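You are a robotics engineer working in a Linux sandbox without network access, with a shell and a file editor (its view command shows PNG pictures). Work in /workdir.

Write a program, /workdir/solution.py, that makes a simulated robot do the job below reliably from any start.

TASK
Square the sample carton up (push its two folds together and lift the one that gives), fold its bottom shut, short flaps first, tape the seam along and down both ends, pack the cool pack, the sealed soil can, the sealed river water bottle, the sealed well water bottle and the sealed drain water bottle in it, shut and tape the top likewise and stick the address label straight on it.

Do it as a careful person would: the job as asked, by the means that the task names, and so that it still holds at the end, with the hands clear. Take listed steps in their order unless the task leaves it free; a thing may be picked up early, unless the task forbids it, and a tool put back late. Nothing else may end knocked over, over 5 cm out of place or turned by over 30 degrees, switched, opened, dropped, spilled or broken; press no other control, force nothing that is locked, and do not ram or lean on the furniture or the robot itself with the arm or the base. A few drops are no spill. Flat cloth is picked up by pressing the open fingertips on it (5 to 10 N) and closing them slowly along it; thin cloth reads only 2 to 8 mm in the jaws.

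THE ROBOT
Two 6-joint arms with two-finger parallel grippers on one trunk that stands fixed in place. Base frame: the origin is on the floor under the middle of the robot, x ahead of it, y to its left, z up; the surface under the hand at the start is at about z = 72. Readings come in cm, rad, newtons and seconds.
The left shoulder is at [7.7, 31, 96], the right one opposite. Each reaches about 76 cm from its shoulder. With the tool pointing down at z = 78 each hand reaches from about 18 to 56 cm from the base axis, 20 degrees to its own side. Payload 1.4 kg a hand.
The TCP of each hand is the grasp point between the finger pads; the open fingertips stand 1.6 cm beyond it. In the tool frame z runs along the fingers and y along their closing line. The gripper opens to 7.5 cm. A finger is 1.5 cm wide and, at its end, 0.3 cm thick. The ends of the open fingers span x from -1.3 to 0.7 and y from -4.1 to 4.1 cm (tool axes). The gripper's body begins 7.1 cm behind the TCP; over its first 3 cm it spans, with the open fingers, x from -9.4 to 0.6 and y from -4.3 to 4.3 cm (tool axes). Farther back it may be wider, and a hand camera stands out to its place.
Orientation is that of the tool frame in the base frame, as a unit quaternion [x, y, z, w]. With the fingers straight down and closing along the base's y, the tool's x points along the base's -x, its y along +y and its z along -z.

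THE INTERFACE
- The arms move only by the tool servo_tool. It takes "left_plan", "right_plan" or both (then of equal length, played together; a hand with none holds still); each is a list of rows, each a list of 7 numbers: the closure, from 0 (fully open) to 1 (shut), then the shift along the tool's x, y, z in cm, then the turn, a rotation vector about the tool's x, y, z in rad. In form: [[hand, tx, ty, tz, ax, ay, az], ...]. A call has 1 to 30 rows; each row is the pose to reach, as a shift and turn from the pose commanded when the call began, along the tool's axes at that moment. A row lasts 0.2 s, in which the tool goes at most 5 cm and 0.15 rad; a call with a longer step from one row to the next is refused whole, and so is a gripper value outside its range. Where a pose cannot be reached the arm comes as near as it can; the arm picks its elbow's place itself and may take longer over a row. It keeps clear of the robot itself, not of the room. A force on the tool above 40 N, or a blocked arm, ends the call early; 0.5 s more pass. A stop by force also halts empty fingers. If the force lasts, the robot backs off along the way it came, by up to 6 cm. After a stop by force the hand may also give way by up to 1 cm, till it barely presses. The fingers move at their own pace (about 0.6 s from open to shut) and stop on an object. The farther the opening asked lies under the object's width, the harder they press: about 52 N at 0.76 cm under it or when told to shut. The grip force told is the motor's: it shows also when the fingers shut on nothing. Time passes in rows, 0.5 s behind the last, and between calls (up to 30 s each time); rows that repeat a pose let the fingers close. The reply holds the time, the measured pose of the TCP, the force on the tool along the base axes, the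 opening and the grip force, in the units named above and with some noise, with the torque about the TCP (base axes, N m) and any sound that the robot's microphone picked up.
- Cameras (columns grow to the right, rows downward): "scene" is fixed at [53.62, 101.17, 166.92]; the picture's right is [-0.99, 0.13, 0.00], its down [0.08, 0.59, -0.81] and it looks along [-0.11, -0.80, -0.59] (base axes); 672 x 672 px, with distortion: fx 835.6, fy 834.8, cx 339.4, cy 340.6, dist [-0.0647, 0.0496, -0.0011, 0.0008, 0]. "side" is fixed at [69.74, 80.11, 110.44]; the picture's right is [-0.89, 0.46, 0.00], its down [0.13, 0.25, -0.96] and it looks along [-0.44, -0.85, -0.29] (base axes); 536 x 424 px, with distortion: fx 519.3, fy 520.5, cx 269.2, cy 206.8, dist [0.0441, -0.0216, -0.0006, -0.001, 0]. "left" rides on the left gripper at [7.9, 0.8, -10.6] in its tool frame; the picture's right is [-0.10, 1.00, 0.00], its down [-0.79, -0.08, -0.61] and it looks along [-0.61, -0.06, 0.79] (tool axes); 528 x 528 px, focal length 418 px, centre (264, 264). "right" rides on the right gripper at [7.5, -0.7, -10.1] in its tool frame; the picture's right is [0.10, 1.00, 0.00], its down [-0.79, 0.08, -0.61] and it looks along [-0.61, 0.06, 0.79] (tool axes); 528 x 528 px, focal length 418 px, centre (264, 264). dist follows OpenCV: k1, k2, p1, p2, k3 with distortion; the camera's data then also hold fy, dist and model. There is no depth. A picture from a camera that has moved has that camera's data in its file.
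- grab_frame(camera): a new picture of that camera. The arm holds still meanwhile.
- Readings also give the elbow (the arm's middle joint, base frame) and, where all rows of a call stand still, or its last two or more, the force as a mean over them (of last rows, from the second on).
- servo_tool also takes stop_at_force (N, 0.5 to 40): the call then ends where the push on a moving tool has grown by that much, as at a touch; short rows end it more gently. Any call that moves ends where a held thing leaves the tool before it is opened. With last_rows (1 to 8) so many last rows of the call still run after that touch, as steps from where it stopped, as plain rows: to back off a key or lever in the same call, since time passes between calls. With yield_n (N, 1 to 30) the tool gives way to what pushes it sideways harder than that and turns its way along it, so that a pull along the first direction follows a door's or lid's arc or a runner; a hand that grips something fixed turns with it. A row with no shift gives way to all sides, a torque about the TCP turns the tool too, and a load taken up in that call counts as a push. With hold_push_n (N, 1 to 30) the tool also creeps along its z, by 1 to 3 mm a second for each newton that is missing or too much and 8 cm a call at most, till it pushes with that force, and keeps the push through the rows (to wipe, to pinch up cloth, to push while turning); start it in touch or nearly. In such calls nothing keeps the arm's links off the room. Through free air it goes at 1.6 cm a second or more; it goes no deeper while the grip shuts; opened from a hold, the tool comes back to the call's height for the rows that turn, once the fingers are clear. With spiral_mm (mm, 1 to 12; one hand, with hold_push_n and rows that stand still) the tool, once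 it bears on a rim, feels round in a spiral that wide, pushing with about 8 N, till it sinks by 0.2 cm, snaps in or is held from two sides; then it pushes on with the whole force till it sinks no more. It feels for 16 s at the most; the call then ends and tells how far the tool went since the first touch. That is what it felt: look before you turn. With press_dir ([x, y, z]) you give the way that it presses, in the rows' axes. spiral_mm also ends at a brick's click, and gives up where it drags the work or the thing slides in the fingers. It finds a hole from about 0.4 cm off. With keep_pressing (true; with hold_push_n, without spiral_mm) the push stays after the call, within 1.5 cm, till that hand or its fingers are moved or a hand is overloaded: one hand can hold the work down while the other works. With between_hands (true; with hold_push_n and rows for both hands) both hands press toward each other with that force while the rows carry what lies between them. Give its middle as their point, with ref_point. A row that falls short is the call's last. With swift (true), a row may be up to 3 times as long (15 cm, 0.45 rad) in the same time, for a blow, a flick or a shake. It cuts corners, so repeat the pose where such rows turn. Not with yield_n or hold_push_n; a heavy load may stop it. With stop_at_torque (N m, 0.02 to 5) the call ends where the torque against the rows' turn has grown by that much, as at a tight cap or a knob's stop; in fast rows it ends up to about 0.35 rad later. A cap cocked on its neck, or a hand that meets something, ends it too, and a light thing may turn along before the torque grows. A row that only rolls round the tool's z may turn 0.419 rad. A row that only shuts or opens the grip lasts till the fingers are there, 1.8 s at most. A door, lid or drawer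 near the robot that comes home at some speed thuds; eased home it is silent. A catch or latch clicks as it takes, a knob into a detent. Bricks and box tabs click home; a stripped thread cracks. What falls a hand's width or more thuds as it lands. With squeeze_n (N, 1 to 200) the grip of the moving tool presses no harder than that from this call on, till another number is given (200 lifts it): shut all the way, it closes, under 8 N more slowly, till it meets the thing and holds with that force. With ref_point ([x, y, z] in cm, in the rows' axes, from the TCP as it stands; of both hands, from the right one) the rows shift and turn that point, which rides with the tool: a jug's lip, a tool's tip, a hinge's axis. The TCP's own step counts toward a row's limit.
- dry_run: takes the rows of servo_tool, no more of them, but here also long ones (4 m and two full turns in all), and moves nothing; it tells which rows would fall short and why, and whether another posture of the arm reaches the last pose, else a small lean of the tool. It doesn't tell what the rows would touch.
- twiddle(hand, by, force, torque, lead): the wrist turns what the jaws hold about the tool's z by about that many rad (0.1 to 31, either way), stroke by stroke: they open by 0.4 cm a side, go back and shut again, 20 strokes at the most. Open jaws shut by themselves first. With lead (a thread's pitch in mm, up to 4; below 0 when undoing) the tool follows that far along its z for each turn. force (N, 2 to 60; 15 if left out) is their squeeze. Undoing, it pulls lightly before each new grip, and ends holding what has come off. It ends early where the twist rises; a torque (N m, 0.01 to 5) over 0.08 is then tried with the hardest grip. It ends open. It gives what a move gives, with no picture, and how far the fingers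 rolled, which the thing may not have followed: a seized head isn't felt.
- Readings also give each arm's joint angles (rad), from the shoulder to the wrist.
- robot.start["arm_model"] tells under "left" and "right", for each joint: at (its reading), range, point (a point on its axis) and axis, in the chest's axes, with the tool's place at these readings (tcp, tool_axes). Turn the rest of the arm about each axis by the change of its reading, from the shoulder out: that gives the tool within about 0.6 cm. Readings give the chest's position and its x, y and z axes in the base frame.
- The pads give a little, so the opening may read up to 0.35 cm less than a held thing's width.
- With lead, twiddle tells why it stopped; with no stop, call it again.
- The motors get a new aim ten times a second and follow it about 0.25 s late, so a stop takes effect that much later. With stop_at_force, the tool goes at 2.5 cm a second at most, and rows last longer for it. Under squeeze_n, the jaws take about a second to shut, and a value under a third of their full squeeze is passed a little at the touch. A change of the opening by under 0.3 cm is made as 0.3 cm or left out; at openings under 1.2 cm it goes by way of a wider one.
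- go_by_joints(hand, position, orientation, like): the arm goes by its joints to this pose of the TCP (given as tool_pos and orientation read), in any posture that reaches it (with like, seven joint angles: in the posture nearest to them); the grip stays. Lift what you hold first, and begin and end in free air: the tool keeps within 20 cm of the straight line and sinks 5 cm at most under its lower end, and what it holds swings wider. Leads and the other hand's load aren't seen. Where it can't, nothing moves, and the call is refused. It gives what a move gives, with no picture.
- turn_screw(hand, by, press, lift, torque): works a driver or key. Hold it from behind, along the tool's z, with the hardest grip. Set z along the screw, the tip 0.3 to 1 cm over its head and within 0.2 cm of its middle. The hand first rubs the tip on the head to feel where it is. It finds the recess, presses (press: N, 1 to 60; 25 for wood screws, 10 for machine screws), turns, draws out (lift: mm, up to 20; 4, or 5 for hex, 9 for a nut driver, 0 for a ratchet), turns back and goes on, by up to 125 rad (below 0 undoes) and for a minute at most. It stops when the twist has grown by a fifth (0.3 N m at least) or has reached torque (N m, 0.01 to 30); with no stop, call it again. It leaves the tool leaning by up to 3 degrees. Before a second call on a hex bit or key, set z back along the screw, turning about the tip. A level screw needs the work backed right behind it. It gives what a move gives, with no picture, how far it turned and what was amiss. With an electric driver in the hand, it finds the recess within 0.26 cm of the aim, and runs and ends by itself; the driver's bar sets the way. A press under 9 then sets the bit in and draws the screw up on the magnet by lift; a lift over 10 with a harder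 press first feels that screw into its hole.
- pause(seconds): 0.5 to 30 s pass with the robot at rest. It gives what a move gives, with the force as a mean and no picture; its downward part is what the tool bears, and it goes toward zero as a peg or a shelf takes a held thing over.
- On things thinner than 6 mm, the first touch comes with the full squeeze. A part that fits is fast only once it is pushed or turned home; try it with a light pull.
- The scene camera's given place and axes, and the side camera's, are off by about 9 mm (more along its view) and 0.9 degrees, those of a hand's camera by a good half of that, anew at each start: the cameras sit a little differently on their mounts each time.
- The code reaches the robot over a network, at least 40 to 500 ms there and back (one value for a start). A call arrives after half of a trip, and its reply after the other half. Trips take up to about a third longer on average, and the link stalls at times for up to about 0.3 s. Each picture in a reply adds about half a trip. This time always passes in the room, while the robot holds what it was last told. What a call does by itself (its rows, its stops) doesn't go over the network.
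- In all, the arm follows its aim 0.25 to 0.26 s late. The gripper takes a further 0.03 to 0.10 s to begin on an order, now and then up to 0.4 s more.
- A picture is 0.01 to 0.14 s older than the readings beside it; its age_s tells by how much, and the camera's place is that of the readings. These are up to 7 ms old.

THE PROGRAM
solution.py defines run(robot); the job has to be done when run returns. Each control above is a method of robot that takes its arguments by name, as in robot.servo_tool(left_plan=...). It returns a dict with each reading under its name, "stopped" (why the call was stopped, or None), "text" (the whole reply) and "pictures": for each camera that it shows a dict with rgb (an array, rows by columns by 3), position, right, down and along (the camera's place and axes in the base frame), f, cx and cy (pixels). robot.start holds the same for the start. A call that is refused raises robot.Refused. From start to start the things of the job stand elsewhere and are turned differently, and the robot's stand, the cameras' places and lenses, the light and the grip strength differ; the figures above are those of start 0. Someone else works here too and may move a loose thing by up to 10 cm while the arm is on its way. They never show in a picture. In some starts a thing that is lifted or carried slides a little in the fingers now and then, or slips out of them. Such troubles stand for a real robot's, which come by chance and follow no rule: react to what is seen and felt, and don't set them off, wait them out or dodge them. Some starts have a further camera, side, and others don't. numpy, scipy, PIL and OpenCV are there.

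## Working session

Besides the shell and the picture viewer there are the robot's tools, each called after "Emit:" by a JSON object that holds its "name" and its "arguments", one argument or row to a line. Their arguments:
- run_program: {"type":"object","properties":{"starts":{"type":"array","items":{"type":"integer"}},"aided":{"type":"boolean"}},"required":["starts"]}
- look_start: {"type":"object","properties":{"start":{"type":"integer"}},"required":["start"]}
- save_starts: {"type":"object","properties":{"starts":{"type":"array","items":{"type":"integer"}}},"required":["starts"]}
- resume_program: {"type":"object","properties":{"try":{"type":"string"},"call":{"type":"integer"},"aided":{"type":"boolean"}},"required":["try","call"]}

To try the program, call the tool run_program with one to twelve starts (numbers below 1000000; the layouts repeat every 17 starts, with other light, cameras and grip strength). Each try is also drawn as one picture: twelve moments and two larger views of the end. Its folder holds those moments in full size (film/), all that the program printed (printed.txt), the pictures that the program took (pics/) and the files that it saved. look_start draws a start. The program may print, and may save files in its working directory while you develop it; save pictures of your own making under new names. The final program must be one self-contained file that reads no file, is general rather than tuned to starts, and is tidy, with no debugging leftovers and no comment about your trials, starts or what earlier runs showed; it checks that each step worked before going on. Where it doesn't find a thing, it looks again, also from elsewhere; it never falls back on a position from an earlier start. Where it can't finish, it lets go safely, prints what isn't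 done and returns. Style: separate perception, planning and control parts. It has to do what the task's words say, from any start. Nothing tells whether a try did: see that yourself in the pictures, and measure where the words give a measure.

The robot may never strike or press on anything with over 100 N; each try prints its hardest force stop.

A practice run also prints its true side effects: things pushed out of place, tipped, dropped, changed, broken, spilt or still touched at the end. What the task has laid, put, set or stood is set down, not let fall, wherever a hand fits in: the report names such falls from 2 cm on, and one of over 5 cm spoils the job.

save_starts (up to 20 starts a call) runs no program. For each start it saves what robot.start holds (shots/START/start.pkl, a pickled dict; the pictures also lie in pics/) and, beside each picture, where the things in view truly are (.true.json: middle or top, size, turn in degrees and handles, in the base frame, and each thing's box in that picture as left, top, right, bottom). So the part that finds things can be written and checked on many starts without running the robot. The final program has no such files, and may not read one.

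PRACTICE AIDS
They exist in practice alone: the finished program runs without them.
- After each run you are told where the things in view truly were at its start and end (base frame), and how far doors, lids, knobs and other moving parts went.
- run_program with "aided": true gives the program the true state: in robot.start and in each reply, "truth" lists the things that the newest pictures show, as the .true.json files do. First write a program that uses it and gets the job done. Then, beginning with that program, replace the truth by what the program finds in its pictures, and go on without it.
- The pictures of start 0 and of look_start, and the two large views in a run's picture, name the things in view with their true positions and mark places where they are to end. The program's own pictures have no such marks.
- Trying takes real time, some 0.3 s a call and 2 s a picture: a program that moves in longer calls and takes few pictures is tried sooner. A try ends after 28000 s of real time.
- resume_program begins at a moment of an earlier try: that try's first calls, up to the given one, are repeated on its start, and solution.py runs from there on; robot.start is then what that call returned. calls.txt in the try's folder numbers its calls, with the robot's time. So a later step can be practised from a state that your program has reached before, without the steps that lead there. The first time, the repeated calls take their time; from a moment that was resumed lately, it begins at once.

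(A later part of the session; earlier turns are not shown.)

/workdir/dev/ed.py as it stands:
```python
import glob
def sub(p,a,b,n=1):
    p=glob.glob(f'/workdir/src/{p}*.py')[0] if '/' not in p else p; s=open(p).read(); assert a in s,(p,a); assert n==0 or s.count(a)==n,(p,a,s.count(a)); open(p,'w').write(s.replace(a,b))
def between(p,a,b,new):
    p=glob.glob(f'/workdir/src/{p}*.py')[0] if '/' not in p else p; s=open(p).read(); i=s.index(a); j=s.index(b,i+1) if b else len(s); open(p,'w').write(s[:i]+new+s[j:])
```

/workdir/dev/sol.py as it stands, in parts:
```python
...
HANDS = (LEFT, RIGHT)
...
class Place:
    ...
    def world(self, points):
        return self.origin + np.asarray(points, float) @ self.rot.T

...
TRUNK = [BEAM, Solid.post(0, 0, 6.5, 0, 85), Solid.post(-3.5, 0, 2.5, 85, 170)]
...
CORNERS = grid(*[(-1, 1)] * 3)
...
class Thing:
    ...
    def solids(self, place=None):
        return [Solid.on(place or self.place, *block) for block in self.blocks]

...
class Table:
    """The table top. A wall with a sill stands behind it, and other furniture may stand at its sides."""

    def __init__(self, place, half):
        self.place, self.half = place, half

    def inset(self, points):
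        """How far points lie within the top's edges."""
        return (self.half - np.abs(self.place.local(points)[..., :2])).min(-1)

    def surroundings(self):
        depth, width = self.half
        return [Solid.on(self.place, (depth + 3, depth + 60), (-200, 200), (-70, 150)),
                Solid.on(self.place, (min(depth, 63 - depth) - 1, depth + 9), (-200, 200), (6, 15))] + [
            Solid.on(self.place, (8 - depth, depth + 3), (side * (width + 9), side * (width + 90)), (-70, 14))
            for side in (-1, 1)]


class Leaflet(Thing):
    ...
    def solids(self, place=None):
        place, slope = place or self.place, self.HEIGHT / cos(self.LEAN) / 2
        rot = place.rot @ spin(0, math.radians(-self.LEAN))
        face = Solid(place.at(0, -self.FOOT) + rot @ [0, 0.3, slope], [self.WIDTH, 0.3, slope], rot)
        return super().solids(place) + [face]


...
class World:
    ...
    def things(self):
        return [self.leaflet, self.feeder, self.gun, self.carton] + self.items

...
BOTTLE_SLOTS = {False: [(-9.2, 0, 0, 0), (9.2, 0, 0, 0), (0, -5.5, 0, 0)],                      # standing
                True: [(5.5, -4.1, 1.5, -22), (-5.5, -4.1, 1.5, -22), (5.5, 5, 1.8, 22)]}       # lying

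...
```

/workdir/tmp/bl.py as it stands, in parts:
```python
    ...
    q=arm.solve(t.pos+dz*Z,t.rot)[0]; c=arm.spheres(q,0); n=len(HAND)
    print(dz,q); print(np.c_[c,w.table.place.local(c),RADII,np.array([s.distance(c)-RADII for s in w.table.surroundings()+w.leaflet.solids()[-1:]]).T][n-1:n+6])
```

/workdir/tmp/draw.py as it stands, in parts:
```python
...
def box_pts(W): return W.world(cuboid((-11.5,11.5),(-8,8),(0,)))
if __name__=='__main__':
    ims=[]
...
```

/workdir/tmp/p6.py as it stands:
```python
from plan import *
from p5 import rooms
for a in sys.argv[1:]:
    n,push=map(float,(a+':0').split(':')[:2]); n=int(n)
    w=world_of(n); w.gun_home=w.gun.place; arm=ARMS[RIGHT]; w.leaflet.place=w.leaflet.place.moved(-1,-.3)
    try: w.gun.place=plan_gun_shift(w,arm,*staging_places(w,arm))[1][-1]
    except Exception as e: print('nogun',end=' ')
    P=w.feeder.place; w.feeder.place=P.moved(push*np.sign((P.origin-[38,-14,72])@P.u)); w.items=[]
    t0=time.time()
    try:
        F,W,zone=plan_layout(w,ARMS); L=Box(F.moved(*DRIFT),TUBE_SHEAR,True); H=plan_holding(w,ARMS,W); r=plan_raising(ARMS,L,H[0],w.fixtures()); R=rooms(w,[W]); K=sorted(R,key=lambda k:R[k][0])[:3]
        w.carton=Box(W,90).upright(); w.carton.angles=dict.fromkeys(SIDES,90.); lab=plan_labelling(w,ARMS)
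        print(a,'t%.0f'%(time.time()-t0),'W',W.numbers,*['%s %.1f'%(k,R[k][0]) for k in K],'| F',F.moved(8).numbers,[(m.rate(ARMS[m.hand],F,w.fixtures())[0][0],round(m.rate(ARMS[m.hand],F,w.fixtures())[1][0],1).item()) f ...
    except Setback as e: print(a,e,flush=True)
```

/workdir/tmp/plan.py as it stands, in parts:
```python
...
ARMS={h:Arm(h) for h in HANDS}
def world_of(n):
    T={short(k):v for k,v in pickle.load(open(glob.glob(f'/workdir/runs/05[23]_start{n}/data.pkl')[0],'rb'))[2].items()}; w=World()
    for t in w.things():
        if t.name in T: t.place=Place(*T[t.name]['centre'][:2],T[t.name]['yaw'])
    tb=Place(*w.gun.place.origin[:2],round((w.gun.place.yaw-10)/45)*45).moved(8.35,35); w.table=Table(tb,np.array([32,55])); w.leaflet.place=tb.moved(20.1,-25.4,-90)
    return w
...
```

```bash
cd /workdir/dev; python3 - <<'EOF'
from ed import *
sub('h_',"[(5.5, -4.1, 1.5, -22), (-5.5, -4.1, 1.5, -22), (5.5, 5, 1.8, 22)]}       # lying","[(-5.5, 4.9, 1.8, 20), (5.5, 4.9, 1.8, 19), (-5.5, -4.1, 1.8, -12)]}       # lying")
EOF
./build; cd ../tmp; (python3 p6.py 0 1 2 3 4 5 6 7 8 > a.txt 2>&1 &) ; python3 p6.py 9 10 11 12 13 14 15 16 > b.txt 2>&1; sleep 15; cat a.txt b.txt; cd ..; cat src/g_layout.py | grep -v '^\s*$'
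```

```text
0 t23 W [ 44. -18. -60.] in 0.9 pin 1.4 fL 1.8 | F [ 40.  -8. -99.] [((52, 30), 3.2), ((52, 30), 3.2)] up 3.0 lab 3.7
1 t11 W [ 44. -16. -60.] in 0.7 fix 1.2 pin 1.4 | F [ 38.5 -14.  -57. ] [((46, -35), 0.4), ((60, 68), 0.8)] up 1.7 lab 3.7
2 t24 W [ 44. -18. -60.] in 0.9 pin 1.4 bR 1.7 | F [  41.5  -18.  -105. ] [((52, 30), 3.2), ((52, 42), 3.4)] up 3.0 lab 3.7
3 t10 W [ 40. -20. -60.] tp -0.1 bR -0.1 bR' 1.3 | F [  40.    2. -105.] [((52, 30), 3.1), ((52, 15), 2.8)] up 2.9 lab 3.2
4 t35 W [ 44. -16. -60.] in 0.7 bR 0.8 pin 1.4 | F [  43.  -14. -111.] [((52, 30), 3.2), ((52, 42), 3.1)] up 3.0 lab 3.7
5 t25 W [ 44. -16. -60.] in 0.7 pin 1.4 bR 1.6 | F [ 40.  -4. -93.] [((52, 30), 3.2), ((52, 42), 3.4)] up 2.9 lab 3.8
6 t31 W [ 44. -18. -60.] in 0.9 pin 1.4 bR 1.4 | F [  43.  -14. -105.] [((52, 30), 3.2), ((52, 30), 3.2)] up 3.0 lab -1.0
7 t44 W [ 42. -10. -60.] tp 0.5 in 0.9 pin 0.9 | F [  41.5    0.  -105. ] [((52, 30), 3.2), ((52, 42), 2.9)] up 3.0 lab 3.7
9 t25 W [ 44. -14. -60.] in 0.5 pin 1.0 tp 1.6 | F [ 40. -10. -99.] [((52, 30), 3.2), ((52, 42), 3.4)] up 3.0 lab 3.7
nogun 10 t18 W [ 42. -10. -60.] tp 0.5 tR' 0.8 in 0.9 | F [  41.5   -4.  -105. ] [((52, 30), 3.2), ((52, 42), 3.4)] up 3.0 lab 3.8
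11 t21 W [ 44. -18. -60.] in 0.9 pin 1.4 bR 1.7 | F [ 37. -10. -75.] [((52, 0), 2.4), ((52, 42), 3.1)] up 1.1 lab 3.4
nogun 12 t27 W [ 42. -10. -60.] tp 0.5 tR' 0.8 in 0.9 | F [  41.5   -4.  -105. ] [((52, 30), 3.2), ((52, 42), 3.4)] up 3.0 lab 3.7
13 t28 W [ 44. -16. -60.] in 0.7 bR 0.8 fix 1.3 | F [  41.5  -12.  -105. ] [((52, 30), 3.2), ((52, 42), 3.1)] up 2.9 lab 2.8
14 t23 W [ 44. -18. -60.] in 0.9 pin 1.4 bR 1.4 | F [ 40. -14. -99.] [((52, 30), 3.2), ((52, 30), 3.1)] up 3.0 lab 3.7
15 t54 W [ 44. -18. -60.] in 0.9 pin 1.4 fL 1.8 | F [  41.5  -26.  -105. ] [((52, 30), 3.2), ((52, 30), 3.2)] up 3.0 lab 3.7
16 t9 W [ 40. -20. -60.] tp -0.1 hold 1.5 fix 1.7 | F [ 38.5 -18.  -99. ] [((52, 30), 3.2), ((52, 42), 3.0)] up 2.5 lab 3.2
# ---- where to work
DRIFT = -1.5, 0.9                        # how far squaring up pushes the carton, along u and v
BERTH = 2.0                              # the further room that the moving carton gets from the items
def as_spheres(points, radius=0.0):
    return np.c_[points, np.full(len(points), radius)]
def room_for(spheres, solids):
    return float(clearance(spheres[:, :3], spheres[:, 3], solids))
def in_the_way(world, zone):
    return [item for item in world.items if room_for(zone, item.solids()) < 1.1]
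def all_but_flap(box, side):
    return [panel for index, panel in enumerate(box.panels()) if index != 2 * SIDES.index(side) + 1]
def box_steps(box):
    """The motions at a standing box, each with what it has to keep clear of."""
    steps = [(motion, {}) for motion in (SKI_ON, *ROLL_LONG.values(), *SHUT_LONG.values())]
    steps += [(TAPE_SEAM, {'held': HELD_GUN.spheres})]
    for hand in HANDS:
        steps += [(FOLD_SHORT[hand], {'work': all_but_flap(box, END[hand])}), (BACK_WALL[hand], {'work': box.panels()})]
    return steps
def plan_holding(world, arms, work):
    """Where both hands can hold the tube square, near the work place, and how much room they have there."""
    box, fixtures, floor = Box(HOME, 90), world.fixtures(), patch((-12, 12), (-8.4, 8.4), 3.0, 2.6)
    swings = grid((0, -8, -16, -24, -32), (0, -3))
    places = [work.moved(shift - HALF_LENGTH, yaw=swing).moved(HALF_LENGTH) for swing, shift in swings]
    rooms = np.min([motion.rate(arms[motion.hand], box, fixtures, places)[1]
                    for motion in (*HOLD_SQUARE.values(), FOLD_SHORT[LEFT])]
                   + [[min(world.table.inset(place.world(floor)).min() + 1, clearance(place.world(floor), 0.0, fixtures))
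                       for place in places]], 0)
    best = (np.minimum(rooms, 2.5) + swings @ [0.03, 0.08]).argmax()
    return places[best], rooms[best]
def plan_work(world, arms):
    """Places for folding and taping, best first, each with its merit and the spheres it needs free."""
    fixtures = world.fixtures()
    foot, floor = patch((-12, 12), (-8.4, 8.4), 3.0, 2.6), patch((-12.5, 12.5), (-12.5, 9), 3.0, 2.6)
    places = [Place(*numbers) for numbers in grid(np.arange(38, 55, 2), np.arange(-28, 5, 2), (-38, -45, -52, -60))]
    places = [place for place in places if world.table.inset(place.world(floor)).min() > 0
              and clearance(place.world(floor), 0.0, fixtures) > 1.5
              and clearance(place.world(foot), 0.0, world.gun.solids(world.gun_home)) > -0.8]
    box, rooms = Box(HOME, 90), np.full(len(places), 3.0)
    turning = [(motion, {'work': swing_of(box)}) for motion in TURN_OVER.values()]
    for subject, steps in ((box.upright(), [(REACH_IN, {})] + box_steps(box.upright())), (box, box_steps(box) + turning),
                           ((after_swing(HOME), box.upright()), [(RAISE_BOX[RIGHT], {})])):
        for motion, conditions in steps:
            if places:
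                rooms = np.minimum(rooms, motion.rate(arms[motion.hand], subject, fixtures, places, **conditions)[1])
                places, rooms = [place for place, room in zip(places, rooms) if room > -1], rooms[rooms > -1]
    plans = []
    for place, room in zip(places, rooms):
        for taped in (box.at(place), box.at(place).upright()):
            room = min(room, PIN_DOWN.rate(arms[LEFT], taped, fixtures, other=taping_spheres(arms[RIGHT], taped))[1][0])
        holding, room_there = plan_holding(world, arms, place)
        room = min(room, room_there)
        zone = np.vstack([as_spheres(place.world(floor), BERTH), as_spheres(holding.world(foot), BERTH), TURN_OVER[LEFT].sweep(box.at(place), (0, 22, 0)),
                          TURN_OVER[RIGHT].sweep(box.at(place), (50, 45, 30))])
        plans.append((min(room, 2) + 0.2 * room - 0.4 * len(in_the_way(world, zone)), place, zone))
    return sorted(plans, key=lambda plan: -plan[0])
def slide_path(world, goal):
    """Places for the flat carton on its way to a goal, or None."""
    start, outline = world.carton.place.moved(8), border((-19.6, 19.6), (-FLAT_SIDE, FLAT_SIDE), 0.6)
    end, best = goal.moved(8), (0.1, None)
    for early, bulge in itertools.product((1, 2, 0.5), (ZERO, 5 * start.v, -5 * start.v, -5 * start.u)):
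        middles = [Place(*(start.toward(end, share).origin + 4 * share * (1 - share) * bulge)[:2],
                         start.toward(end, share ** early).yaw) for share in np.linspace(0, 1, 9)]
        rooms = clearance(np.array([middle.world(outline) for middle in middles]), 0.0, world.fixtures() + TRUNK)
        room = min(1.5, (rooms + np.linspace(1, 0, 9) ** 4)[1:].min())
        if room > best[0] + 0.2 and world.table.inset(np.array([middle.origin for middle in middles])).min() > 5:
            best = room, [middle.moved(-8) for middle in middles]
    return best[1]
def plan_slide(world, arms, places, solids):
    """The ways of two fingertips, far apart, that press on the flat carton and lead it through these places."""
    spots = grid(np.arange(-9, 27, 7), (-10.5, 0, 10.5), [1.0])
    tips, styles = np.stack([place.world(spots) for place in places], 1), grid((0, 30, -30), (70, 55), (0, 60, -60))
    spot, rooms, rots, spheres = np.arange(len(spots)).repeat(3), {}, {}, {}
    for hand, arm in arms.items():
        head, dip, roll = styles.T[:, None, :, None]
        rot = aim(bearing(tips - arm.base)[:, None] + head, dip, roll)
        room = ease(arm, (tips[:, None] - rot @ TIP)[:, :, ::2], rot[:, :, ::2], 0, solids).min(-1)
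        merit = np.minimum(room, 3) - np.linspace(0, 0.3, len(styles))
        style = (merit.reshape(len(spots), 3, -1).argmax(-1) + np.arange(3) * len(styles) // 3).ravel()
        rots[hand], rooms[hand] = rot[spot, style], np.minimum(room[spot, style], world.table.inset(tips).min(1)[spot])
        spheres[hand] = arm.spheres(arm.solve(tips[spot] - rots[hand] @ TIP, rots[hand])[0][:, ::4])
    room, span = np.minimum(rooms[LEFT][:, None], rooms[RIGHT]), norm(spots[spot][:, None] - spots[spot])
    left, right = np.nonzero((room > 0.3) & (span > 12))
    room = np.minimum(room[left, right], separation(spheres[LEFT][left], WIDE_RADII, spheres[RIGHT][right], WIDE_RADII).min(-1) - 2)
    if not np.any(room > 0.3):
        return None
    best = np.where(room > 0.3, np.minimum(room, 2.5) + np.minimum(span[left, right], 26) / 6, 0).argmax()
    return {hand: [Target.tip(tip, rot, 0) for tip, rot in zip(tips[spot[index]], rots[hand][index])]
            for hand, index in ((LEFT, left[best]), (RIGHT, right[best]))}
def tube_sweep(lying, standing):
    """Points of the tube on its way from lying to standing."""
    corners = lying.place.local(np.vstack(lying.pieces())) - FLAT_SIDE * Y
    corners = np.vstack([corners, (corners[:, None] + corners[::5]).reshape(-1, 3)[::7] / 2])
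    stages = [(lying, 0, 0), (lying, 24, 0)] + carry_stages(lying, standing)
    points = np.vstack([box.place.world(corners @ spin(0, math.radians(tilt)) + FLAT_SIDE * Y) + height * Z
                        for box, tilt, height in stages + [(stages[-1][0], 90, 0)]])
    return np.maximum(points, [-np.inf, -np.inf, TABLE_Z + 2])
def plan_raising(arms, lying, place, solids):
    """How to stand the lying tube up at a place: the room, the hand, its style and the standing tube."""
    best = (-np.inf,)
    for twist in (0, -15, 12, -30):
        standing = Box(place.moved(yaw=twist), lying.shear)
        room = min(3, clearance(tube_sweep(lying, standing), 0.0, solids + TRUNK) + 1,
                   *(Motion(hand, lambda box: [pinch_end(box, hand).opened(5).backed(off) for off in (0, PINCH_HOVER)])
                     .rate(arms[hand], standing, solids)[1][0] for hand in HANDS))
        for hand in HANDS:
            (style,), (ease_of_arm,) = RAISE_BOX[hand].rate(arms[hand], (lying, standing), solids)
            if min(room, ease_of_arm) > best[0] + 0.2:
                best = min(room, ease_of_arm), hand, style, standing
    return best
def raising_zone(lying, hand, style, standing, berth=BERTH):
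    return np.vstack([as_spheres(tube_sweep(lying, standing), berth), FORK_FLAP[hand].sweep(lying, style)])
def plan_squaring(world, arms, work, zone):
    """The place for squaring the carton up, with its merit and all spheres that have to be free."""
    fixtures, sheet = world.fixtures(), patch(FLAT_ENDS, (-FLAT_SIDE, FLAT_SIDE), 0.6, 3.0)
    tips = np.array([[FLAT_ENDS[0] - 3, 0, 0], [FLAT_ENDS[1] + 3, 0, 0], [0, FLAT_SIDE, 0]])
    places = [world.carton.place] + [Place(*numbers).moved(-8) for numbers in grid(
        np.arange(28, 54, 1.5), np.arange(-32, 16, 2), np.arange(-135, -44, 6))]
    places = [place for place in places if world.table.inset(place.world(tips)).min() > 2
              and world.table.inset(place.world(sheet)).min() > -6 and place.world(sheet)[:, 0].min() > 16.7
              and clearance(place.world(sheet), 0.0, fixtures) > 1]
    if not places:
        return None
    ratings = [motion.rate(arms[motion.hand], HOME, fixtures, places) for motion in (STOP_FOLD, LIFT_FOLD)]
    rooms = np.minimum(np.minimum(ratings[0][1], ratings[1][1]), np.maximum(
        *(FORK_FLAP[hand].rate(arms[hand], Box(HOME.moved(*DRIFT), TUBE_SHEAR, True), fixtures, places)[1] for hand in HANDS)))
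    def merit(place, room, spheres):
        return (min(room, 2) + 0.2 * min(room, 3) - 0.4 * len(in_the_way(world, spheres))
                - place.distance(work) / 60 + 0.4 * (place is world.carton.place))
    plans = []
    for index in np.flatnonzero(rooms > -0.6):
        place = places[index]
        spheres = np.vstack([zone, as_spheres(place.moved(*DRIFT).world(sheet), BERTH), STOP_FOLD.sweep(place, ratings[0][0][index]),
                             LIFT_FOLD.sweep(place, ratings[1][0][index])])
        plans.append((merit(place, rooms[index], spheres), place, rooms[index], spheres))
    best, (holding, _) = None, plan_holding(world, arms, work)
    for bound, place, room, spheres in sorted(plans, key=lambda plan: -plan[0])[:40]:
        if best and best[0] >= bound:
            break
        lying = Box(place.moved(*DRIFT), TUBE_SHEAR, True)
        raising, hand, style, standing = plan_raising(arms, lying, holding, fixtures)
        path = slide_path(world, place) if raising > -0.6 else None
        if path and plan_slide(world, arms, path[:5], fixtures) and plan_slide(world, arms, path[4:], fixtures):
            spheres = np.vstack([spheres, raising_zone(lying, hand, style, standing),
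                                 *(as_spheres(stop.world(sheet), BERTH / 2) for stop in path[1:])])
            if not best or merit(place, min(room, raising), spheres) > best[0]:
                best = merit(place, min(room, raising), spheres), place, spheres
    return best
def plan_layout(world, arms):
    """Where to square up, where to work, and the spheres that the items have to be clear of."""
    tried, best = [], None
    for merit, work, zone in plan_work(world, arms):
        if len(tried) < (2 if best else 6) and all(work.distance(other) > 4 for other in tried):
            tried.append(work)
            squaring = plan_squaring(world, arms, work, zone)
            if squaring and (not best or merit + squaring[0] > best[0]):
                best = merit + squaring[0], squaring[1], work, squaring[2]
    if not best:
        raise Setback('no room to work in')
    return best[1:]
def plan_labelling(world, arms):
    """The dip at the feeder and the hold on the label that leave the most room, there and at the box."""
    box, feeder = world.carton, world.feeder
    def way(_, dip, hold):
        return peel_label(feeder.place, dip, *hold) + lay_label(box, *hold)
    motion = Motion(LEFT, way, (28, 20, 36), LABEL_HOLDS)
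    (style,), (room,) = motion.rate(arms[LEFT], None, world.solids(box, feeder), work=box.solids() + feeder.solids())
    return style, room
```

```bash
cd /workdir/tmp; cat a.txt | tail -1; cd ../dev; python3 - <<'EOF'
from ed import *
sub('b_things',"(min(depth, 63 - depth) - 1, depth + 9), (-200, 200), (6, 15))]","(min(depth, 63 - depth) - 1, depth + 9), (-200, 200), (6, 150))]")
sub('b_things',"A wall with a sill stands behind it","A wall with a window frame stands behind it")
EOF
./build; cd ../tmp; (python3 p6.py 0 1 2 3 4 5 6 7 > a.txt 2>&1 &) ; python3 p6.py 8 9 10 11 12 13 14 15 16 > b.txt 2>&1; cat a.txt b.txt
```

```text
8 t23 W [ 44. -18. -60.] in 0.9 pin 1.4 fL 1.8 | F [ 40.  -8. -99.] [((52, 30), 3.2), ((52, 30), 3.2)] up 3.0 lab 3.7
0 t23 W [ 44. -16. -60.] in 0.7 pin 1.4 bR 1.7 | F [ 40. -10. -99.] [((52, 30), 3.2), ((52, 42), 3.3)] up 2.9 lab 3.2
1 t9 W [ 42. -14. -60.] tp 0.5 bR 1.1 in 1.5 | F [ 38.5 -14.  -57. ] [((46, -35), 0.4), ((60, 68), 0.2)] up 1.7 lab 3.7
2 t24 W [ 44. -18. -60.] in 0.9 pin 1.4 bR 1.7 | F [  41.5  -18.  -105. ] [((52, 30), 3.2), ((52, 42), 3.4)] up 3.0 lab 3.7
3 t6 W [ 38. -16. -60.] tp -0.5 bR 1.0 bR' 1.7 | F [  40.    2. -105.] [((52, 30), 3.1), ((52, 15), 2.8)] up 2.9 lab 3.2
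4 t35 W [ 44. -16. -60.] in 0.7 bR 0.8 pin 1.4 | F [  43.  -14. -111.] [((52, 30), 3.2), ((52, 42), 3.1)] up 3.0 lab 3.7
5 t21 W [ 42. -12. -60.] tp 0.5 in 1.2 pin 1.5 | F [ 40.  -4. -93.] [((52, 30), 3.2), ((52, 42), 3.4)] up 2.9 lab 3.8
6 t29 W [ 44. -18. -60.] in 0.9 pin 1.4 bR 1.4 | F [  43.  -14. -105.] [((52, 30), 3.2), ((52, 30), 3.2)] up 3.0 lab -1.0
7 t42 W [ 42. -10. -60.] tp 0.5 in 0.9 pin 0.9 | F [  41.5    0.  -105. ] [((52, 30), 3.2), ((52, 42), 2.9)] up 3.0 lab 3.7
8 t22 W [ 44. -16. -60.] in 0.7 pin 1.4 bR 1.7 | F [ 40. -10. -99.] [((52, 30), 3.2), ((52, 42), 3.3)] up 2.9 lab 3.2
9 t27 W [ 44. -14. -60.] in 0.5 pin 1.0 tp 1.6 | F [ 40. -10. -99.] [((52, 30), 3.2), ((52, 42), 3.4)] up 3.0 lab 3.7
nogun 10 t19 W [ 42. -10. -60.] tp 0.5 tR' 0.8 in 0.9 | F [  41.5   -4.  -105. ] [((52, 30), 3.2), ((52, 42), 3.4)] up 3.0 lab 3.8
11 t19 W [ 42. -12. -60.] tp 0.5 in 1.2 pin 1.5 | F [ 37. -10. -75.] [((52, 0), 2.4), ((52, 42), 3.1)] up 1.1 lab 3.4
nogun 12 t26 W [ 42. -10. -60.] tp 0.5 tR' 0.8 in 0.9 | F [  41.5   -4.  -105. ] [((52, 30), 3.2), ((52, 42), 3.4)] up 3.0 lab 3.7
13 t26 W [ 44. -16. -60.] in 0.7 bR 0.8 fix 1.3 | F [  41.5  -12.  -105. ] [((52, 30), 3.2), ((52, 42), 3.1)] up 2.9 lab 2.8
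14 t22 W [ 44. -18. -60.] in 0.9 pin 1.4 bR 1.4 | F [ 40. -14. -99.] [((52, 30), 3.2), ((52, 30), 3.1)] up 3.0 lab 3.7
15 t50 W [ 44. -18. -60.] in 0.9 pin 1.4 fL 1.8 | F [  41.5  -26.  -105. ] [((52, 30), 3.2), ((52, 30), 3.2)] up 3.0 lab 3.7
16 t8 W [ 40. -20. -60.] tp -0.1 hold 1.5 fix 1.7 | F [ 38.5 -18.  -99. ] [((52, 30), 3.2), ((52, 42), 3.0)] up 2.5 lab 3.2
```

```bash
cd /workdir; cat src/f_motions.py | grep -v '^\s*$'
```

```text
# ---- the hands' motions
HOME = Place()
PAD = np.array([0.0, 0.0, 0.8])          # between the pads, near the fingertips
class Motion:
    """A step of one hand. way(subject, *style) gives its targets; the styles come best first.
    An awkward style counts as having little room, so it is used only where no other will do.
    """
    def __init__(self, hand, way, *choices, awkward=lambda *style: False):
        self.hand, self.way, self.styles = hand, way, list(itertools.product(*choices))
        self.most_room = np.array([0.8 if awkward(*style) else 9.0 for style in self.styles])
    def rate(self, arm, subject, solids, frames=(HOME,), work=(), **conditions):
        """For each frame by which the subject may be moved: the best style and the room along its way."""
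        ways = [self.way(subject, *style) for style in self.styles]
        pos, rot, gap = (np.array([[getattr(target, part) for target in way] for way in ways])
                         for part in ('pos', 'rot', 'gap'))
        rooms = np.tile(1.5 + room_at_work(pos, rot, gap, work).min(-1) if work else self.most_room, (len(frames), 1))
        fit = rooms[0] > min(1.5, rooms.max() - 0.5) if work else rooms[0] > 0
        origins = np.array([frame.origin for frame in frames])[:, None, None]
        axes = np.array([frame.rot for frame in frames])[:, None, None]
        for batch in np.array_split(np.arange(len(frames)), min(len(frames), 1 + len(frames) * pos.size // 30000)):
            poses = origins[batch] + apply(axes[batch], pos[fit] - HOME.origin), axes[batch] @ rot[fit]
            cells = np.ix_(batch, fit)
            rooms[cells] = np.minimum(rooms[cells], ease(arm, *poses, gap[fit], solids, **conditions).min(-1))
        best = (np.minimum(rooms, 3) - 0.4 * np.linspace(0, 1, len(ways)) - 99 * ~fit).argmax(-1)
        return [self.styles[index] for index in best], rooms[np.arange(len(frames)), best]
    def sweep(self, subject, style):
        """The spheres of the hand along its way."""
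        centres = np.vstack([hand_spheres(target.pos, target.rot, target.gap) for target in self.way(subject, *style)])
        return np.c_[centres, np.resize(HAND[:, 3], len(centres))]
def swept_by(arm, way, held=NO_SPHERES):
    """Centres and radii of the spheres that cover an arm and its load along a way."""
    pos, rot, gap = (np.array([getattr(target, part) for target in way]) for part in ('pos', 'rot', 'gap'))
    load = pos[:, None] + held[:, :3] @ np.swapaxes(rot, -1, -2)
    centres = np.concatenate([arm.spheres(arm.solve(pos, rot)[0], gap), load], 1)
    return centres.reshape(-1, 3), np.tile(np.r_[WIDE_RADII, held[:, 3]], len(way))
def finger(side, gap):
    """The end of one open finger, in the tool frame."""
    return TIP + side * gap / 2 * Y
# Squaring up. The subject is the flat carton's place.
def stop_fold(flat, dip, head):
    return [Target.tip(flat.at(FLAT_ENDS[0] + u, 0, height), flat.aim(head, dip, head / 2 - 90), 0)
            for u, height in ((-2.4, 4), (-1.6, 0))]
def fold_arc(flat, angle, radius):
    return flat.at(HALF_LENGTH + radius * cos(angle), 0, radius * sin(angle))
def prising(flat, angle, rot):
    """The fingertips on the lifted fold, pushing it toward the other fold as hard as the creases need."""
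    point = fold_arc(flat, angle, 15.9) + 0.4 * Z
    force = np.interp(angle, (10, 22, 38, 60, 110), (16, 13, 10, 6.5, 4))
    return Target.tip(point, rot).pushing(force * unit(flat.at(FLAT_ENDS[0]) - point))
def lift_fold(flat, dip, head):
    points = [flat.at(FLAT_ENDS[1] + 2, 0, height) for height in (4, 0)]
    points += [fold_arc(flat, angle, 15.8) for angle in (0, 55, 110)] + [fold_arc(flat, 40, 21)]
    return [Target.tip(point, flat.aim(180 - head, dip, 90 - head / 2), 0) for point in points]
STOP_FOLD = Motion(LEFT, stop_fold, (46, 52, 60), (15, 0, 30, 42, -20, -35), awkward=lambda dip, head: dip > 55)
LIFT_FOLD = Motion(RIGHT, lift_fold, (46, 52, 60), (15, 0, 30, 42, 55, 68), awkward=lambda dip, head: max(dip, head) > 54)
# Standing up. The fingers fork the upper wall's flap, the lower one lifts it, then both pinch it.
FORK_DEPTH = 3.8
PINCH_TILT = 37                          # the fingers shut on the flap when they have tipped the tube up so far
def raised_flap(box, tilt, dip, skew, roll, slack=0.0):
    """The hand at the flap while the tube is tipped up about its far end; the flap's edge lies over the lower finger."""
    rise, reach, slant = 2 * HALF_WIDTH * sin(box.shear), box.middle + FLAT_SIDE, max(0, dip - tilt)
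    edge = box.place.at(1.4 * HALF_WIDTH * cos(box.shear), box.middle - reach * cos(tilt) + rise * sin(tilt),
                        reach * sin(tilt) + rise * cos(tilt))
    depth, rot = FORK_DEPTH - slant / 60, turn(box.place.u, -dip) @ box.place.aim(90 + skew * np.sign(roll), 0, roll)
    gap = min(FULL_GAP, 0.9 + 1.25 * depth * sin(slant) / cos(slant) + 1.3 * slack)
    return Target.tip(edge + depth * rot[:, 2], rot, gap, finger(-np.sign(roll), gap - 2 * slack - 0.4))
def hanging_tilt(box):
    """The tilt at which the box hangs in balance from its flap."""
    return 56 if box.on_flaps else 45
def fork_flap(box, dip, skew, roll):
    under = raised_flap(box, 0, dip, skew, roll, slack=1.3)
    lifts = [raised_flap(box, tilt, slope, skew, roll) for tilt, slope in np.linspace((0, dip), (PINCH_TILT,) * 2, 5)]
    return [under.backed(5.5).raised(4), under.backed(5.5), under] + lifts
def lying_like(box):
    """The lying tube that would become this standing one if it were tipped up on the spot."""
    foot = box.place.world(-HALF_WIDTH * heading(box.shear))
    return Box(Place(*foot[:2], box.place.yaw).moved(v=-box.middle), box.shear, True, box.on_flaps)
def carry_stages(lying, standing):
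    """The tube's places, tilts and heights while it is carried to where it shall stand, and set down leaning."""
    goal, hanging = lying_like(standing).place, hanging_tilt(lying)
    stages = ((0, 0, PINCH_TILT, 0), (0.04, 3, (PINCH_TILT + hanging) / 2, 0.6), (0.16, 2.5, hanging - 3, 1.5),
              (0.55, 1.5, hanging + 4, 1.5), (1, 0, hanging + 13, 1.4), (1, 0, hanging + 16, 0), (1, 0, 79, 0))
    return [(lying.at(lying.place.toward(goal, share).moved(v=-back)), tilt, height) for share, back, tilt, height in stages]
def carry_tube(lying, standing, skew, roll):
    """While the tube hangs, its flap bends a little."""
    return [raised_flap(box, tilt, tilt + 4 * height, skew, roll).opened(0).raised(height)
            for box, tilt, height in carry_stages(lying, standing)]
def raise_box(boxes, dip, skew, roll):
    """From the first of the boxes, which lies, to the second, which stands."""
    return fork_flap(boxes[0], dip, skew, roll) + carry_tube(*boxes, skew, roll)
FORK_STYLES = (35, 42, 49, 55), (0, -18, 20, -30), (90, -90)        # more skew would run the gripper into the flap
FORK_FLAP, RAISE_BOX = ({hand: Motion(hand, way, *FORK_STYLES, awkward=lambda dip, *_: dip > 50) for hand in HANDS}
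                        for way in (fork_flap, raise_box))
# Folding. The subject is the standing box.
END = {LEFT: LEFT_END, RIGHT: RIGHT_END}
OUTWARD = {LEFT: -1, RIGHT: 1}
TUBE_SHEAR = 52                          # about where the squared tube comes to rest when it is let go
PINCH_HOVER = 5.5
def pinch_end(box, hand):
    """A short flap between the fingers. The two hands stand askew, so that a push squares the tube."""
    place, sign = box.place, OUTWARD[hand]
    point = place.at(sign * HALF_LENGTH, 0, box.top + 5.4) + (2 * sign + 1.5) * heading(place.yaw + box.shear)
    return Target.tip(point, place.aim(box.shear, 54), 0)
def in_fork(box, angle):
    """The left hand's outer finger on its short flap, whose edge stays between the fingers, and the way to push."""
    point, push = box.on_flap(LEFT_END, angle, 6.1, 0.5, 0.2)
    gap, tilt = np.interp(angle, (10, 22, 34, 46), (0, 2.5, 3.5, 3.8)), np.interp(angle, (22, 70), (0, 15))
    return Target.tip(point, turn(box.place.v, -tilt) @ box.place.aim(90, 55), gap, finger(1, gap)), push
def leave_fork(box):
    return [in_fork(box, angle)[0].opened(3.8).raised(up) for angle, up in ((45, 0.5), (30, 7))]
def hold_square(hand):
    def way(box):
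        pinches = [pinch_end(box.at(shear=TUBE_SHEAR), hand), pinch_end(box, hand)]
        fork = [in_fork(box, angle)[0] for angle in (22, 70)] + leave_fork(box)
        return [pinches[0].opened(5).backed(PINCH_HOVER)] + pinches + (fork if hand == LEFT else [])
    return way
def on_short_flap(box, hand, angle, head, roll, radius=6.2):
    """The shut fingertips on a short flap, and the way to push."""
    point, push = box.on_flap(END[hand], angle, radius, proud=0.5)
    rot = box.place.aim(END[hand] + 180 - OUTWARD[hand] * head, np.interp(angle, (0, 90, 110), (48, 66, 72)), roll)
    return Target.tip(point, rot, 0), push
def fold_short(hand):
    return lambda box, head, roll: [on_short_flap(box, hand, angle, head, roll)[0] for angle in (-20, 45, 108)]
def back_wall(hand):
    def way(box, head, dip, roll):
        sign = OUTWARD[hand]
        rot = box.place.aim(END[hand] + 180 - sign * head, dip, roll)
        return [Target.tip(box.place.at(sign * (HALF_LENGTH + off), 0, box.top - 2.2 + up), rot, 0)
                for off, up in ((4, 2), (0.5, 0))]
    return way
HOLD_SQUARE = {hand: Motion(hand, hold_square(hand)) for hand in HANDS}
FOLD_SHORT = {hand: Motion(hand, fold_short(hand), (0, 20, 40, 55, 70), (0, 30, -30, 60, -60)) for hand in HANDS}
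BACK_WALL = {hand: Motion(hand, back_wall(hand), (0, 25, 50, 70), (28, 40, 55), (0, 60, -60)) for hand in HANDS}
SKI = np.array([-4.95, 0, -1.2])         # the middle of the fingers' slanted edge
def ski(box, head, lean):
    """The fingers' slanted edge comes down across both short flaps, out of the first long flap's way."""
    rot, (first, _) = turn(box.place.u, lean) @ box.place.aim(head, 90 + 31.6), long_folds(box)
    return [Target.tip(box.place.at(0, -2.6 * sin(first), box.top + height), rot, 0, SKI) for height in (10, -0.7)]
def on_long_flap(box, side, angle, dip=10, inward=2.5):
    """The hand that pinches a long flap at its left end and turns with it."""
    sign = 1 if side == FAR_SIDE else -1
    point = box.on_flap(side, angle, 5.8, sign * (HALF_LENGTH - 0.35 - inward))[0]
    return Target.tip(point, turn(box.place.u, sign * angle) @ box.place.aim(0, dip), 0)
def long_folds(box):
    """The long flaps in their order, and how far each is rolled.
    The first has to stay well folded, or the short flaps wedge it. At the lower box's far flap the wrist has less room.
    """
    return {FAR_SIDE: 75, NEAR_SIDE: 75} if box.on_flaps else {NEAR_SIDE: 75, FAR_SIDE: 60}
def roll_long(side):
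    return lambda box, dip: [on_long_flap(box, side, 0, dip, -3).opened(4.5)] + [
        on_long_flap(box, side, angle, dip) for angle in (0, 40, long_folds(box)[side])]
def over_long_flap(box, side, angle, head, dip):
    """A fingertip on a long flap, and the way to push. The hand grows steeper, and so stiffer, as the flap sinks.
    On the far flap the hand is open and rolled, so that its other finger comes down on the near flap last.
    """
    along, gap, roll = (6, 5.6, np.interp(angle, (50, 90), (-45, 0))) if side == FAR_SIDE else (3, 0, 0)
    point, push = box.on_flap(side, angle, 5.9, along, 0.4)
    rot = box.place.aim(head, np.interp(angle, (15, 90), (min(dip, 42), dip)), roll)
    return Target.tip(point, rot, gap, finger(1, gap)), push
def shut_long(side):
    return lambda box, *style: [over_long_flap(box, side, angle, *style)[0].raised(up)
                                for angle, up in ((15, 5), (15, 0), (90, 0))]
SKI_ON = Motion(RIGHT, ski, (0, 180), (0, 8, 15))
ROLL_LONG = {side: Motion(LEFT, roll_long(side), (12, 20, 28, 38, 48)) for side in (FAR_SIDE, NEAR_SIDE)}
SHUT_LONG = {LEFT: Motion(LEFT, shut_long(FAR_SIDE), (0,), (55, 48, 40)),
             RIGHT: Motion(RIGHT, shut_long(NEAR_SIDE), (145, 130, 110), (38, 46))}
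def reach_in(box):
    """The farthest poses for packing."""
    return [Target.tip(box.place.at(u, 0, height + lift), box.place.aim(0, dip), 5)
            for u, height, dip in ((0, 1, 90), (-9.2, 6.8, 100)) for lift in (0, 19)]
REACH_IN = Motion(RIGHT, reach_in)
# Taping, from the right end to the left.
GUN_GRIP = Target([-5.2, -1.7, -0.6], aim(0, 75, 180), 4.4)         # in the gun's frame
HANDLE_WIDTH, BLADE_WAY = 2.2, 137
def handle_hold(rot):
    """A hold on the handle, as near to the roll as the fingers' heels allow; none if they don't."""
    holds = [Target(GUN_GRIP.pos - back * X, rot, GUN_GRIP.gap) for back in range(9)]
    roll = Solid.post(*ROLL[:2], 5.35, -GUN_MID, GUN_MID)
    return [hold for hold in holds if clearance(hand_spheres(hold.pos, rot, hold.gap), HAND[:, 3], [roll]) > 0.8][:1]
# Holds for sliding the gun on the table: by the handle, or by the roller with the blade between the fingers.
GUN_HOLDS = [hold for dip, rolls in ((90, (0,)), (75, (0, 180)), (60, (0,))) for head in (0, 180) for roll in rolls
             for hold in handle_hold(aim(head, dip, roll))] + [
    Target.tip(ROLLER + 1.7 * heading(BLADE_WAY) - 0.2 * Z, aim(BLADE_WAY, dip, 180), 2 * ROLLER_RADIUS + 2.2)
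    for dip in (110, 100, 90, 80, 70)]
TAPE_DOWN = 4.7
START_LEAN, EDGE_LEAN, END_LEAN, CUT_LEAN = 10, 78, 54, 34
END_U = HALF_LENGTH + BOARD / 2
ROLLER_U = END_U + ROLLER_RADIUS
HANDOVER_U = 3.5                         # from here on the tape holds the flaps
def in_hand(grip, points):
    return (points - grip.pos) @ grip.rot
HELD_ROLLER = in_hand(GUN_GRIP, ROLLER)
HELD_GUN = Load(4.0, in_hand(GUN_GRIP, 2.5 * X), np.c_[in_hand(GUN_GRIP, GUN_SPHERES[:, :3]), GUN_SPHERES[:, 3]])
def on_gun(place, hold):
    return Target(place.world(hold.pos + GUN_MID * Z), place.rot @ hold.rot, hold.gap)
def roller_at(box, u, height, force=ZERO, lean=None):
    """The hand when the roller's middle is here, over the seam; the handle leans the way it goes."""
    if lean is None:
        lean = np.interp(u, (-9, HANDOVER_U), (np.interp(height, (-TAPE_DOWN, -1), (END_LEAN, EDGE_LEAN)), START_LEAN))
    axes = box.place.rot @ np.array([sin(lean) * X - cos(lean) * Z, cos(lean) * X + sin(lean) * Z, -Y]).T
    target = Target.tip(box.place.at(u, 0, box.top + height), axes @ GUN_GRIP.rot, 0, HELD_ROLLER)
    return target.pushing(box.place.rot @ force, at=HELD_ROLLER)
def tape_seam(box):
    return [roller_at(box, *stop) for stop in (
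        (ROLLER_U + 3, -TAPE_DOWN), (ROLLER_U, 4), (HANDOVER_U, 1), (-2, 1), (-7, 1), (-ROLLER_U, 1),
        (-ROLLER_U, -2), (-ROLLER_U, -TAPE_DOWN), (-ROLLER_U - 1, -TAPE_DOWN, ZERO, CUT_LEAN))]
def taping_spheres(arm, box):
    """The right arm and the gun on their way beyond the handover."""
    return swept_by(arm, [target.opened(HANDLE_WIDTH) for target in tape_seam(box)[2:]], HELD_GUN.spheres)
def pin_down(box, u, head, dip, roll):
    return [Target.tip(box.place.at(u, 5.8, box.top + height), box.place.aim(head, dip, roll), 0) for height in (4, 0)]
TAPE_SEAM = Motion(RIGHT, tape_seam)
PIN_DOWN = Motion(LEFT, pin_down, (-4.5, -6, -7.5), (-50, -35, -20), (35, 26), (-40, 0, -80))
# Turning over. The box is taken between a fingertip on each end wall, beside its centre of mass, and swings onto
# its far wall. From there it is raised by a flap.
SWING = (-4.0, 11.85), (0.0, 17.7), (1.2, 12.35)                    # the fingertips' way, as (v, height)
def after_swing(place):
    return Box(place.moved(v=SWING[-1][0] + 1.3), 90, lying=True, on_flaps=False)
def pivot(place, hand, v, height, head, dip, roll):
    sign = OUTWARD[hand]
    rot = place.aim(END[hand] + 180 - sign * head, dip, sign * roll)
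    return Target.tip(place.at(sign * (END_U + 0.3), v, height), rot, 0)
def turn_over(hand):
    return lambda box, *style: [pivot(box.place, hand, *stop, *style).shifted(OUTWARD[hand] * off * box.place.u)
                                for stop, off in zip(SWING, (3, 0, 0))]
def swing_of(box):
    """The space that the box takes while it is turned over."""
    return [Solid.on(box.place, (-END_U, END_U), (-15, 14), (0, 30))]
TURN_OVER = {hand: Motion(hand, turn_over(hand), (0, 20, 35, 50, 65), (22, 30, 45, 55), (0, 30, 60, 90, -60))
             for hand in HANDS}
# Labelling. The left hand holds the label's free end between an upper and a lower finger.
LABEL_FREE = 9.8                         # how far the label reaches beyond the fingertips
LABEL_V = 3.5                            # its place beside the seam
def on_label(along, point, dip, skew, roll):
    return Target.tip(point, turn(along.v, dip) @ along.aim(skew, 0, roll), 0)
def peel_label(feeder, dip, skew, roll):
    along = feeder.moved(yaw=90)
    grip = on_label(along, along.at(LABEL_LENGTH / 2 - LABEL_FREE, 0, LABEL_HEIGHT - 0.2), dip, skew, roll)
    return [grip.backed(4).opened(3), grip.opened(3)] + [grip.shifted(up * Z - back * along.u) for back, up in ((9, 7), (8, 14))]
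def laying_label(box, angle, skew, roll):
    """The hand when the label slopes at this angle from where its far end belongs."""
    point = box.place.at(LABEL_LENGTH / 2 - LABEL_FREE * cos(angle), LABEL_V, box.top + LABEL_FREE * sin(angle))
    return on_label(box.place, point, 34, skew, roll)
def lay_label(box, skew, roll):
    high, low = laying_label(box, 45, skew, roll), laying_label(box, 7, skew, roll)
    return [high.raised(6), high, low, low.shifted(-5 * box.place.u)]
def label_load(skew, roll):
    hand = on_label(HOME, ZERO, 0, skew, roll)
    points = grid((3, 6, 8.5), (-2.3, 2.3), (0,)) @ spin(1, 0.15).T
    return Load(0.02, TIP, np.c_[in_hand(hand, points), np.full(len(points), 1.8)])
def dab_label(box, head, dip, roll):
    return [Target.tip(box.place.at(u, LABEL_V, box.top), box.place.aim(head, dip, roll), 0) for u in (4, 0.4, -4)]
LABEL_HOLDS = list(itertools.product((0, 15, -15, 30, -30), (-90, 90)))
DAB_LABEL = Motion(RIGHT, dab_label, (135, 110, 160, 85), (62, 72, 50), (0, 45, -45))
```

```bash
cd /workdir/tmp; ls ../shots | head -40 | tr '\n' ' '; cat > top.py <<'EOF'
from plan import *
def draw(w,extra=(),S=4):
    im=np.full((150*S,100*S,3),255,np.uint8); px=lambda P:np.int32(np.c_[(P[:,0]+10)*S,(75-P[:,1])*S])
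    cv2.polylines(im,[px(w.table.place.world(np.array([[-1,-1,0],[-1,1,0],[1,1,0],[1,-1,0]])*[*w.table.half,0]))],True,(0,120,200),2)
    def sol(s,c,t=1):
        P=s.centre+(CORNERS*s.half)@s.rot.T; r=getattr(s,'radius',0) or getattr(s,'rounding',0) or getattr(s,'round',0)
        if r: cv2.circle(im,tuple(px(s.centre[None])[0].tolist()),int(r*S),c,t)
        else: cv2.polylines(im,[cv2.convexHull(px(P))],True,c,t)
    for s in TRUNK: sol(s,(128,128,128))
    for s in w.table.surroundings()[1:2]: sol(s,(200,200,0))
    for t in w.things():
        if t.place is not None:
            for s in t.solids(): sol(s,(0,0,255) if t is w.gun else (0,0,0))
    for h in HANDS: cv2.circle(im,tuple(px(ARMS[h].base[None])[0].tolist()),12,(255,0,0),2)
    for s,c in extra: sol(s,c)
    for x in range(0,90,10): cv2.putText(im,str(x),((x+10)*S-8,150*S-5),0,.35,(0,0,0))
    for y in range(-70,71,10): cv2.putText(im,str(y),(2,(75-y)*S+4),0,.35,(0,0,0))
    return im
if __name__=='__main__':
    ims=[]
    for n in map(int,sys.argv[1:]):
        w=world_of(n); im=draw(w); cv2.putText(im,f'{n} gun {w.gun.place.numbers}',(30,15),0,.5,(0,0,0)); ims.append(im)
    cv2.imwrite('z.png',np.hstack(ims))
EOF
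python3 top.py 1 6 10 12; ../dev/show Solid Place Arm
```

```text
0 1 10 11 12 13 14 15 16 2 3 4 5 6 7 8 9 # a_geometry.py
class Place:
    """A position and direction on the table, with level axes u and v."""
    def __init__(self, x=0.0, y=0.0, yaw=0.0):
        self.origin = np.array([x, y, TABLE_Z], float)
        self.yaw = float(yaw)
        self.rot = spin(2, math.radians(yaw))
        self.u, self.v = self.rot[:, 0], self.rot[:, 1]
    @property
    def numbers(self):
        return np.array([*self.origin[:2], self.yaw])
    def at(self, u, v=0.0, height=0.0):
        return self.origin + u * self.u + v * self.v + height * Z
    def world(self, points):
        return self.origin + np.asarray(points, float) @ self.rot.T
    def local(self, points):
        return (np.asarray(points, float) - self.origin) @ self.rot
    def aim(self, head, dip, roll=0):
        return aim(self.yaw + head, dip, roll)
    def moved(self, u=0.0, v=0.0, yaw=0.0):
        return Place(*self.at(u, v)[:2], self.yaw + yaw)
    def toward(self, other, share):
        step = other.numbers - self.numbers
        return Place(*(self.numbers + share * np.array([step[0], step[1], wrap(step[2])])))
    def distance(self, other):
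        return float(norm(self.origin - other.origin))
# a_geometry.py
class Solid:
    """A block, whose upright edges may be rounded by `radius`; an obstacle for the arms."""
    def __init__(self, centre, half, rot=np.eye(3), radius=0.0):
        self.centre, self.half = np.array(centre, float), np.array(half, float)
        self.rot, self.radius = rot, radius
    @classmethod
    def on(cls, place, us, vs, heights, radius=0.0):
        """The block that spans these ranges in a place's axes."""
        spans = np.array([us, vs, heights], float)
        return cls(place.world(spans.mean(1)), np.ptp(spans, axis=1) / 2, place.rot, radius)
    @classmethod
    def post(cls, x, y, radius, bottom, top):
        return cls([x, y, (bottom + top) / 2], [0, 0, (top - bottom) / 2], radius=radius)
    def distance(self, points):
        d = np.abs((points - self.centre) @ self.rot) - self.half
        a, b, up = d[..., 0], d[..., 1], d[..., 2]
        out = np.hypot(np.maximum(a, 0), np.maximum(b, 0)) + np.minimum(np.maximum(a, b), 0) - self.radius
        return np.hypot(np.maximum(out, 0), np.maximum(up, 0)) + np.minimum(np.maximum(out, up), 0)
# b_robot.py
class Arm:
    """Kinematics of one arm. Methods take single postures or arrays of them."""
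    def __init__(self, side):
        self.sign = -1 if side == LEFT else 1
        self.base = np.array([6.0, -30.0 * self.sign, 96.0])
        self.offset = np.zeros(6)            # true joint angles less their readings
    def chain(self, q):
        """Points on the six joint axes, the axes, the forearm's axes and the tool's."""
        yaw = spin(2, self.sign * q[..., 0])
        shoulder = self.base + 2 * yaw[..., 0]
        elbow = shoulder + UPPER_ARM * (yaw @ spin(1, q[..., 1]))[..., 2]
        forearm = yaw @ spin(1, q[..., 1] + q[..., 2] - math.pi / 2)
        knuckle = elbow + forearm @ FOREARM
        link = forearm @ spin(1, q[..., 3])
        wrist = knuckle + WRIST * link[..., 0]
        tool = (link @ spin(2, self.sign * (math.pi / 2 - q[..., 4])) @ spin(0, self.sign * q[..., 5])
                @ spin(1, math.pi / 2))
        points = np.stack([self.base + 0 * wrist, shoulder, elbow, knuckle, wrist, wrist], -2)
        axes = np.stack([self.sign * yaw[..., 2], yaw[..., 1], yaw[..., 1], yaw[..., 1],
                         -self.sign * link[..., 2], self.sign * tool[..., 2]], -2)
        return points, axes, forearm, tool
    def pose(self, q):
        points, _, _, tool = self.chain(q)
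        return points[..., 5, :] + tool @ TCP, tool
    def solve(self, pos, rot):
        """Joint angles for a pose, and how far (rad) they keep from the arm's limits."""
        d = pos - rot @ TCP - self.base
        yaw = np.arctan2(d[..., 1], d[..., 0])
        out = heading(np.degrees(yaw))
        x, y, z = (np.broadcast_to(rot[..., i], d.shape) for i in range(3))
        sideways = np.arcsin(np.clip((z * np.cross(Z, out)).sum(-1), -1, 1))
        dip = np.arctan2(-z[..., 2], (z * out).sum(-1))
        radial = np.hypot(d[..., 0], d[..., 1]) - 2 - WRIST * np.cos(dip)
        rise = d[..., 2] + WRIST * np.sin(dip)
        span, length = np.hypot(radial, rise), norm(FOREARM)
        bend = np.arccos(np.clip((span ** 2 - UPPER_ARM ** 2 - length ** 2) / (2 * UPPER_ARM * length), -1, 1))
        lift = np.arctan2(radial, rise) - np.arctan2(length * np.sin(bend), UPPER_ARM + length * np.cos(bend))
        elbow = bend + math.atan2(FOREARM[2], FOREARM[0])
        up = out * np.sin(dip)[..., None] + Z * np.cos(dip)[..., None]
        roll = np.arctan2((y * up).sum(-1), -(x * up).sum(-1))
        pitch = wrap(dip - lift - elbow + math.pi / 2, 2 * math.pi)
        q = np.stack([self.sign * yaw, lift, elbow, pitch, math.pi / 2 - self.sign * sideways,
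                      self.sign * roll], -1)
        return q, np.minimum(self.leeway(q), np.minimum(UPPER_ARM + length - span, norm(d[..., :2]) - 6) / 10)
    def leeway(self, q):
        reading = q - self.offset
        return np.minimum(reading - JOINT_LOW, JOINT_HIGH - reading).min(-1)
    def torques(self, q, wrench):
        """Joint torques (N m) that exert a wrench at the TCP."""
        points, axes, _, tool = self.chain(q)
        lever = ((points[..., 5, :] + tool @ TCP)[..., None, :] - points) / 100
        return (axes * (np.cross(lever, wrench[..., None, :3]) + wrench[..., None, 3:])).sum(-1)
    def weight_torques(self, q):
        """Joint torques (N m) that bear the arm's own weight."""
        points, axes, _, tool = self.chain(q)
        shoulder, elbow, knuckle, wrist = (points[..., i, :] for i in range(1, 5))
        links = ((12.0, (shoulder + elbow) / 2, 2), (8.5, (elbow + knuckle) / 2, 3),
                 (4.5, (knuckle + wrist) / 2, 4), (9.0, wrist + 5 * tool[..., 2], 6))
        return sum(weight * (axes * np.cross(centre[..., None, :] - points, Z / 100)).sum(-1)
                   * (np.arange(6) < bearers) for weight, centre, bearers in links)
    def bending(self, q, wrench, drag):
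        """True joint angles less their readings, in this posture and under this wrench."""
        torques = self.weight_torques(q) + self.torques(q, wrench)
        return self.offset - FLEX * torques - PLAY * np.tanh(torques / 0.12 + drag * [3, 0, 0, 0, 0, 0])
    def spheres(self, q, gap=0.0):
        """Centres of the spheres that cover the hand and the arm; RADII has their sizes."""
        points, axes, forearm, tool = self.chain(q)
        shoulder, elbow, knuckle, wrist = (points[..., i, :] for i in range(1, 5))
        up, crook = -self.sign * axes[..., 4, :], elbow + FOREARM[2] * forearm[..., 2]
        links = ([wrist + 3.5 * up, wrist + 6.5 * up, (wrist + knuckle) / 2 + 2 * up]
                 + [knuckle + (crook - knuckle) * t for t in np.arange(6) / 5]
                 + [elbow + (shoulder - elbow) * t for t in np.arange(5) / 5])
        return np.concatenate([hand_spheres(wrist + tool @ TCP, tool, gap), np.stack(links, -2)], -2)
```

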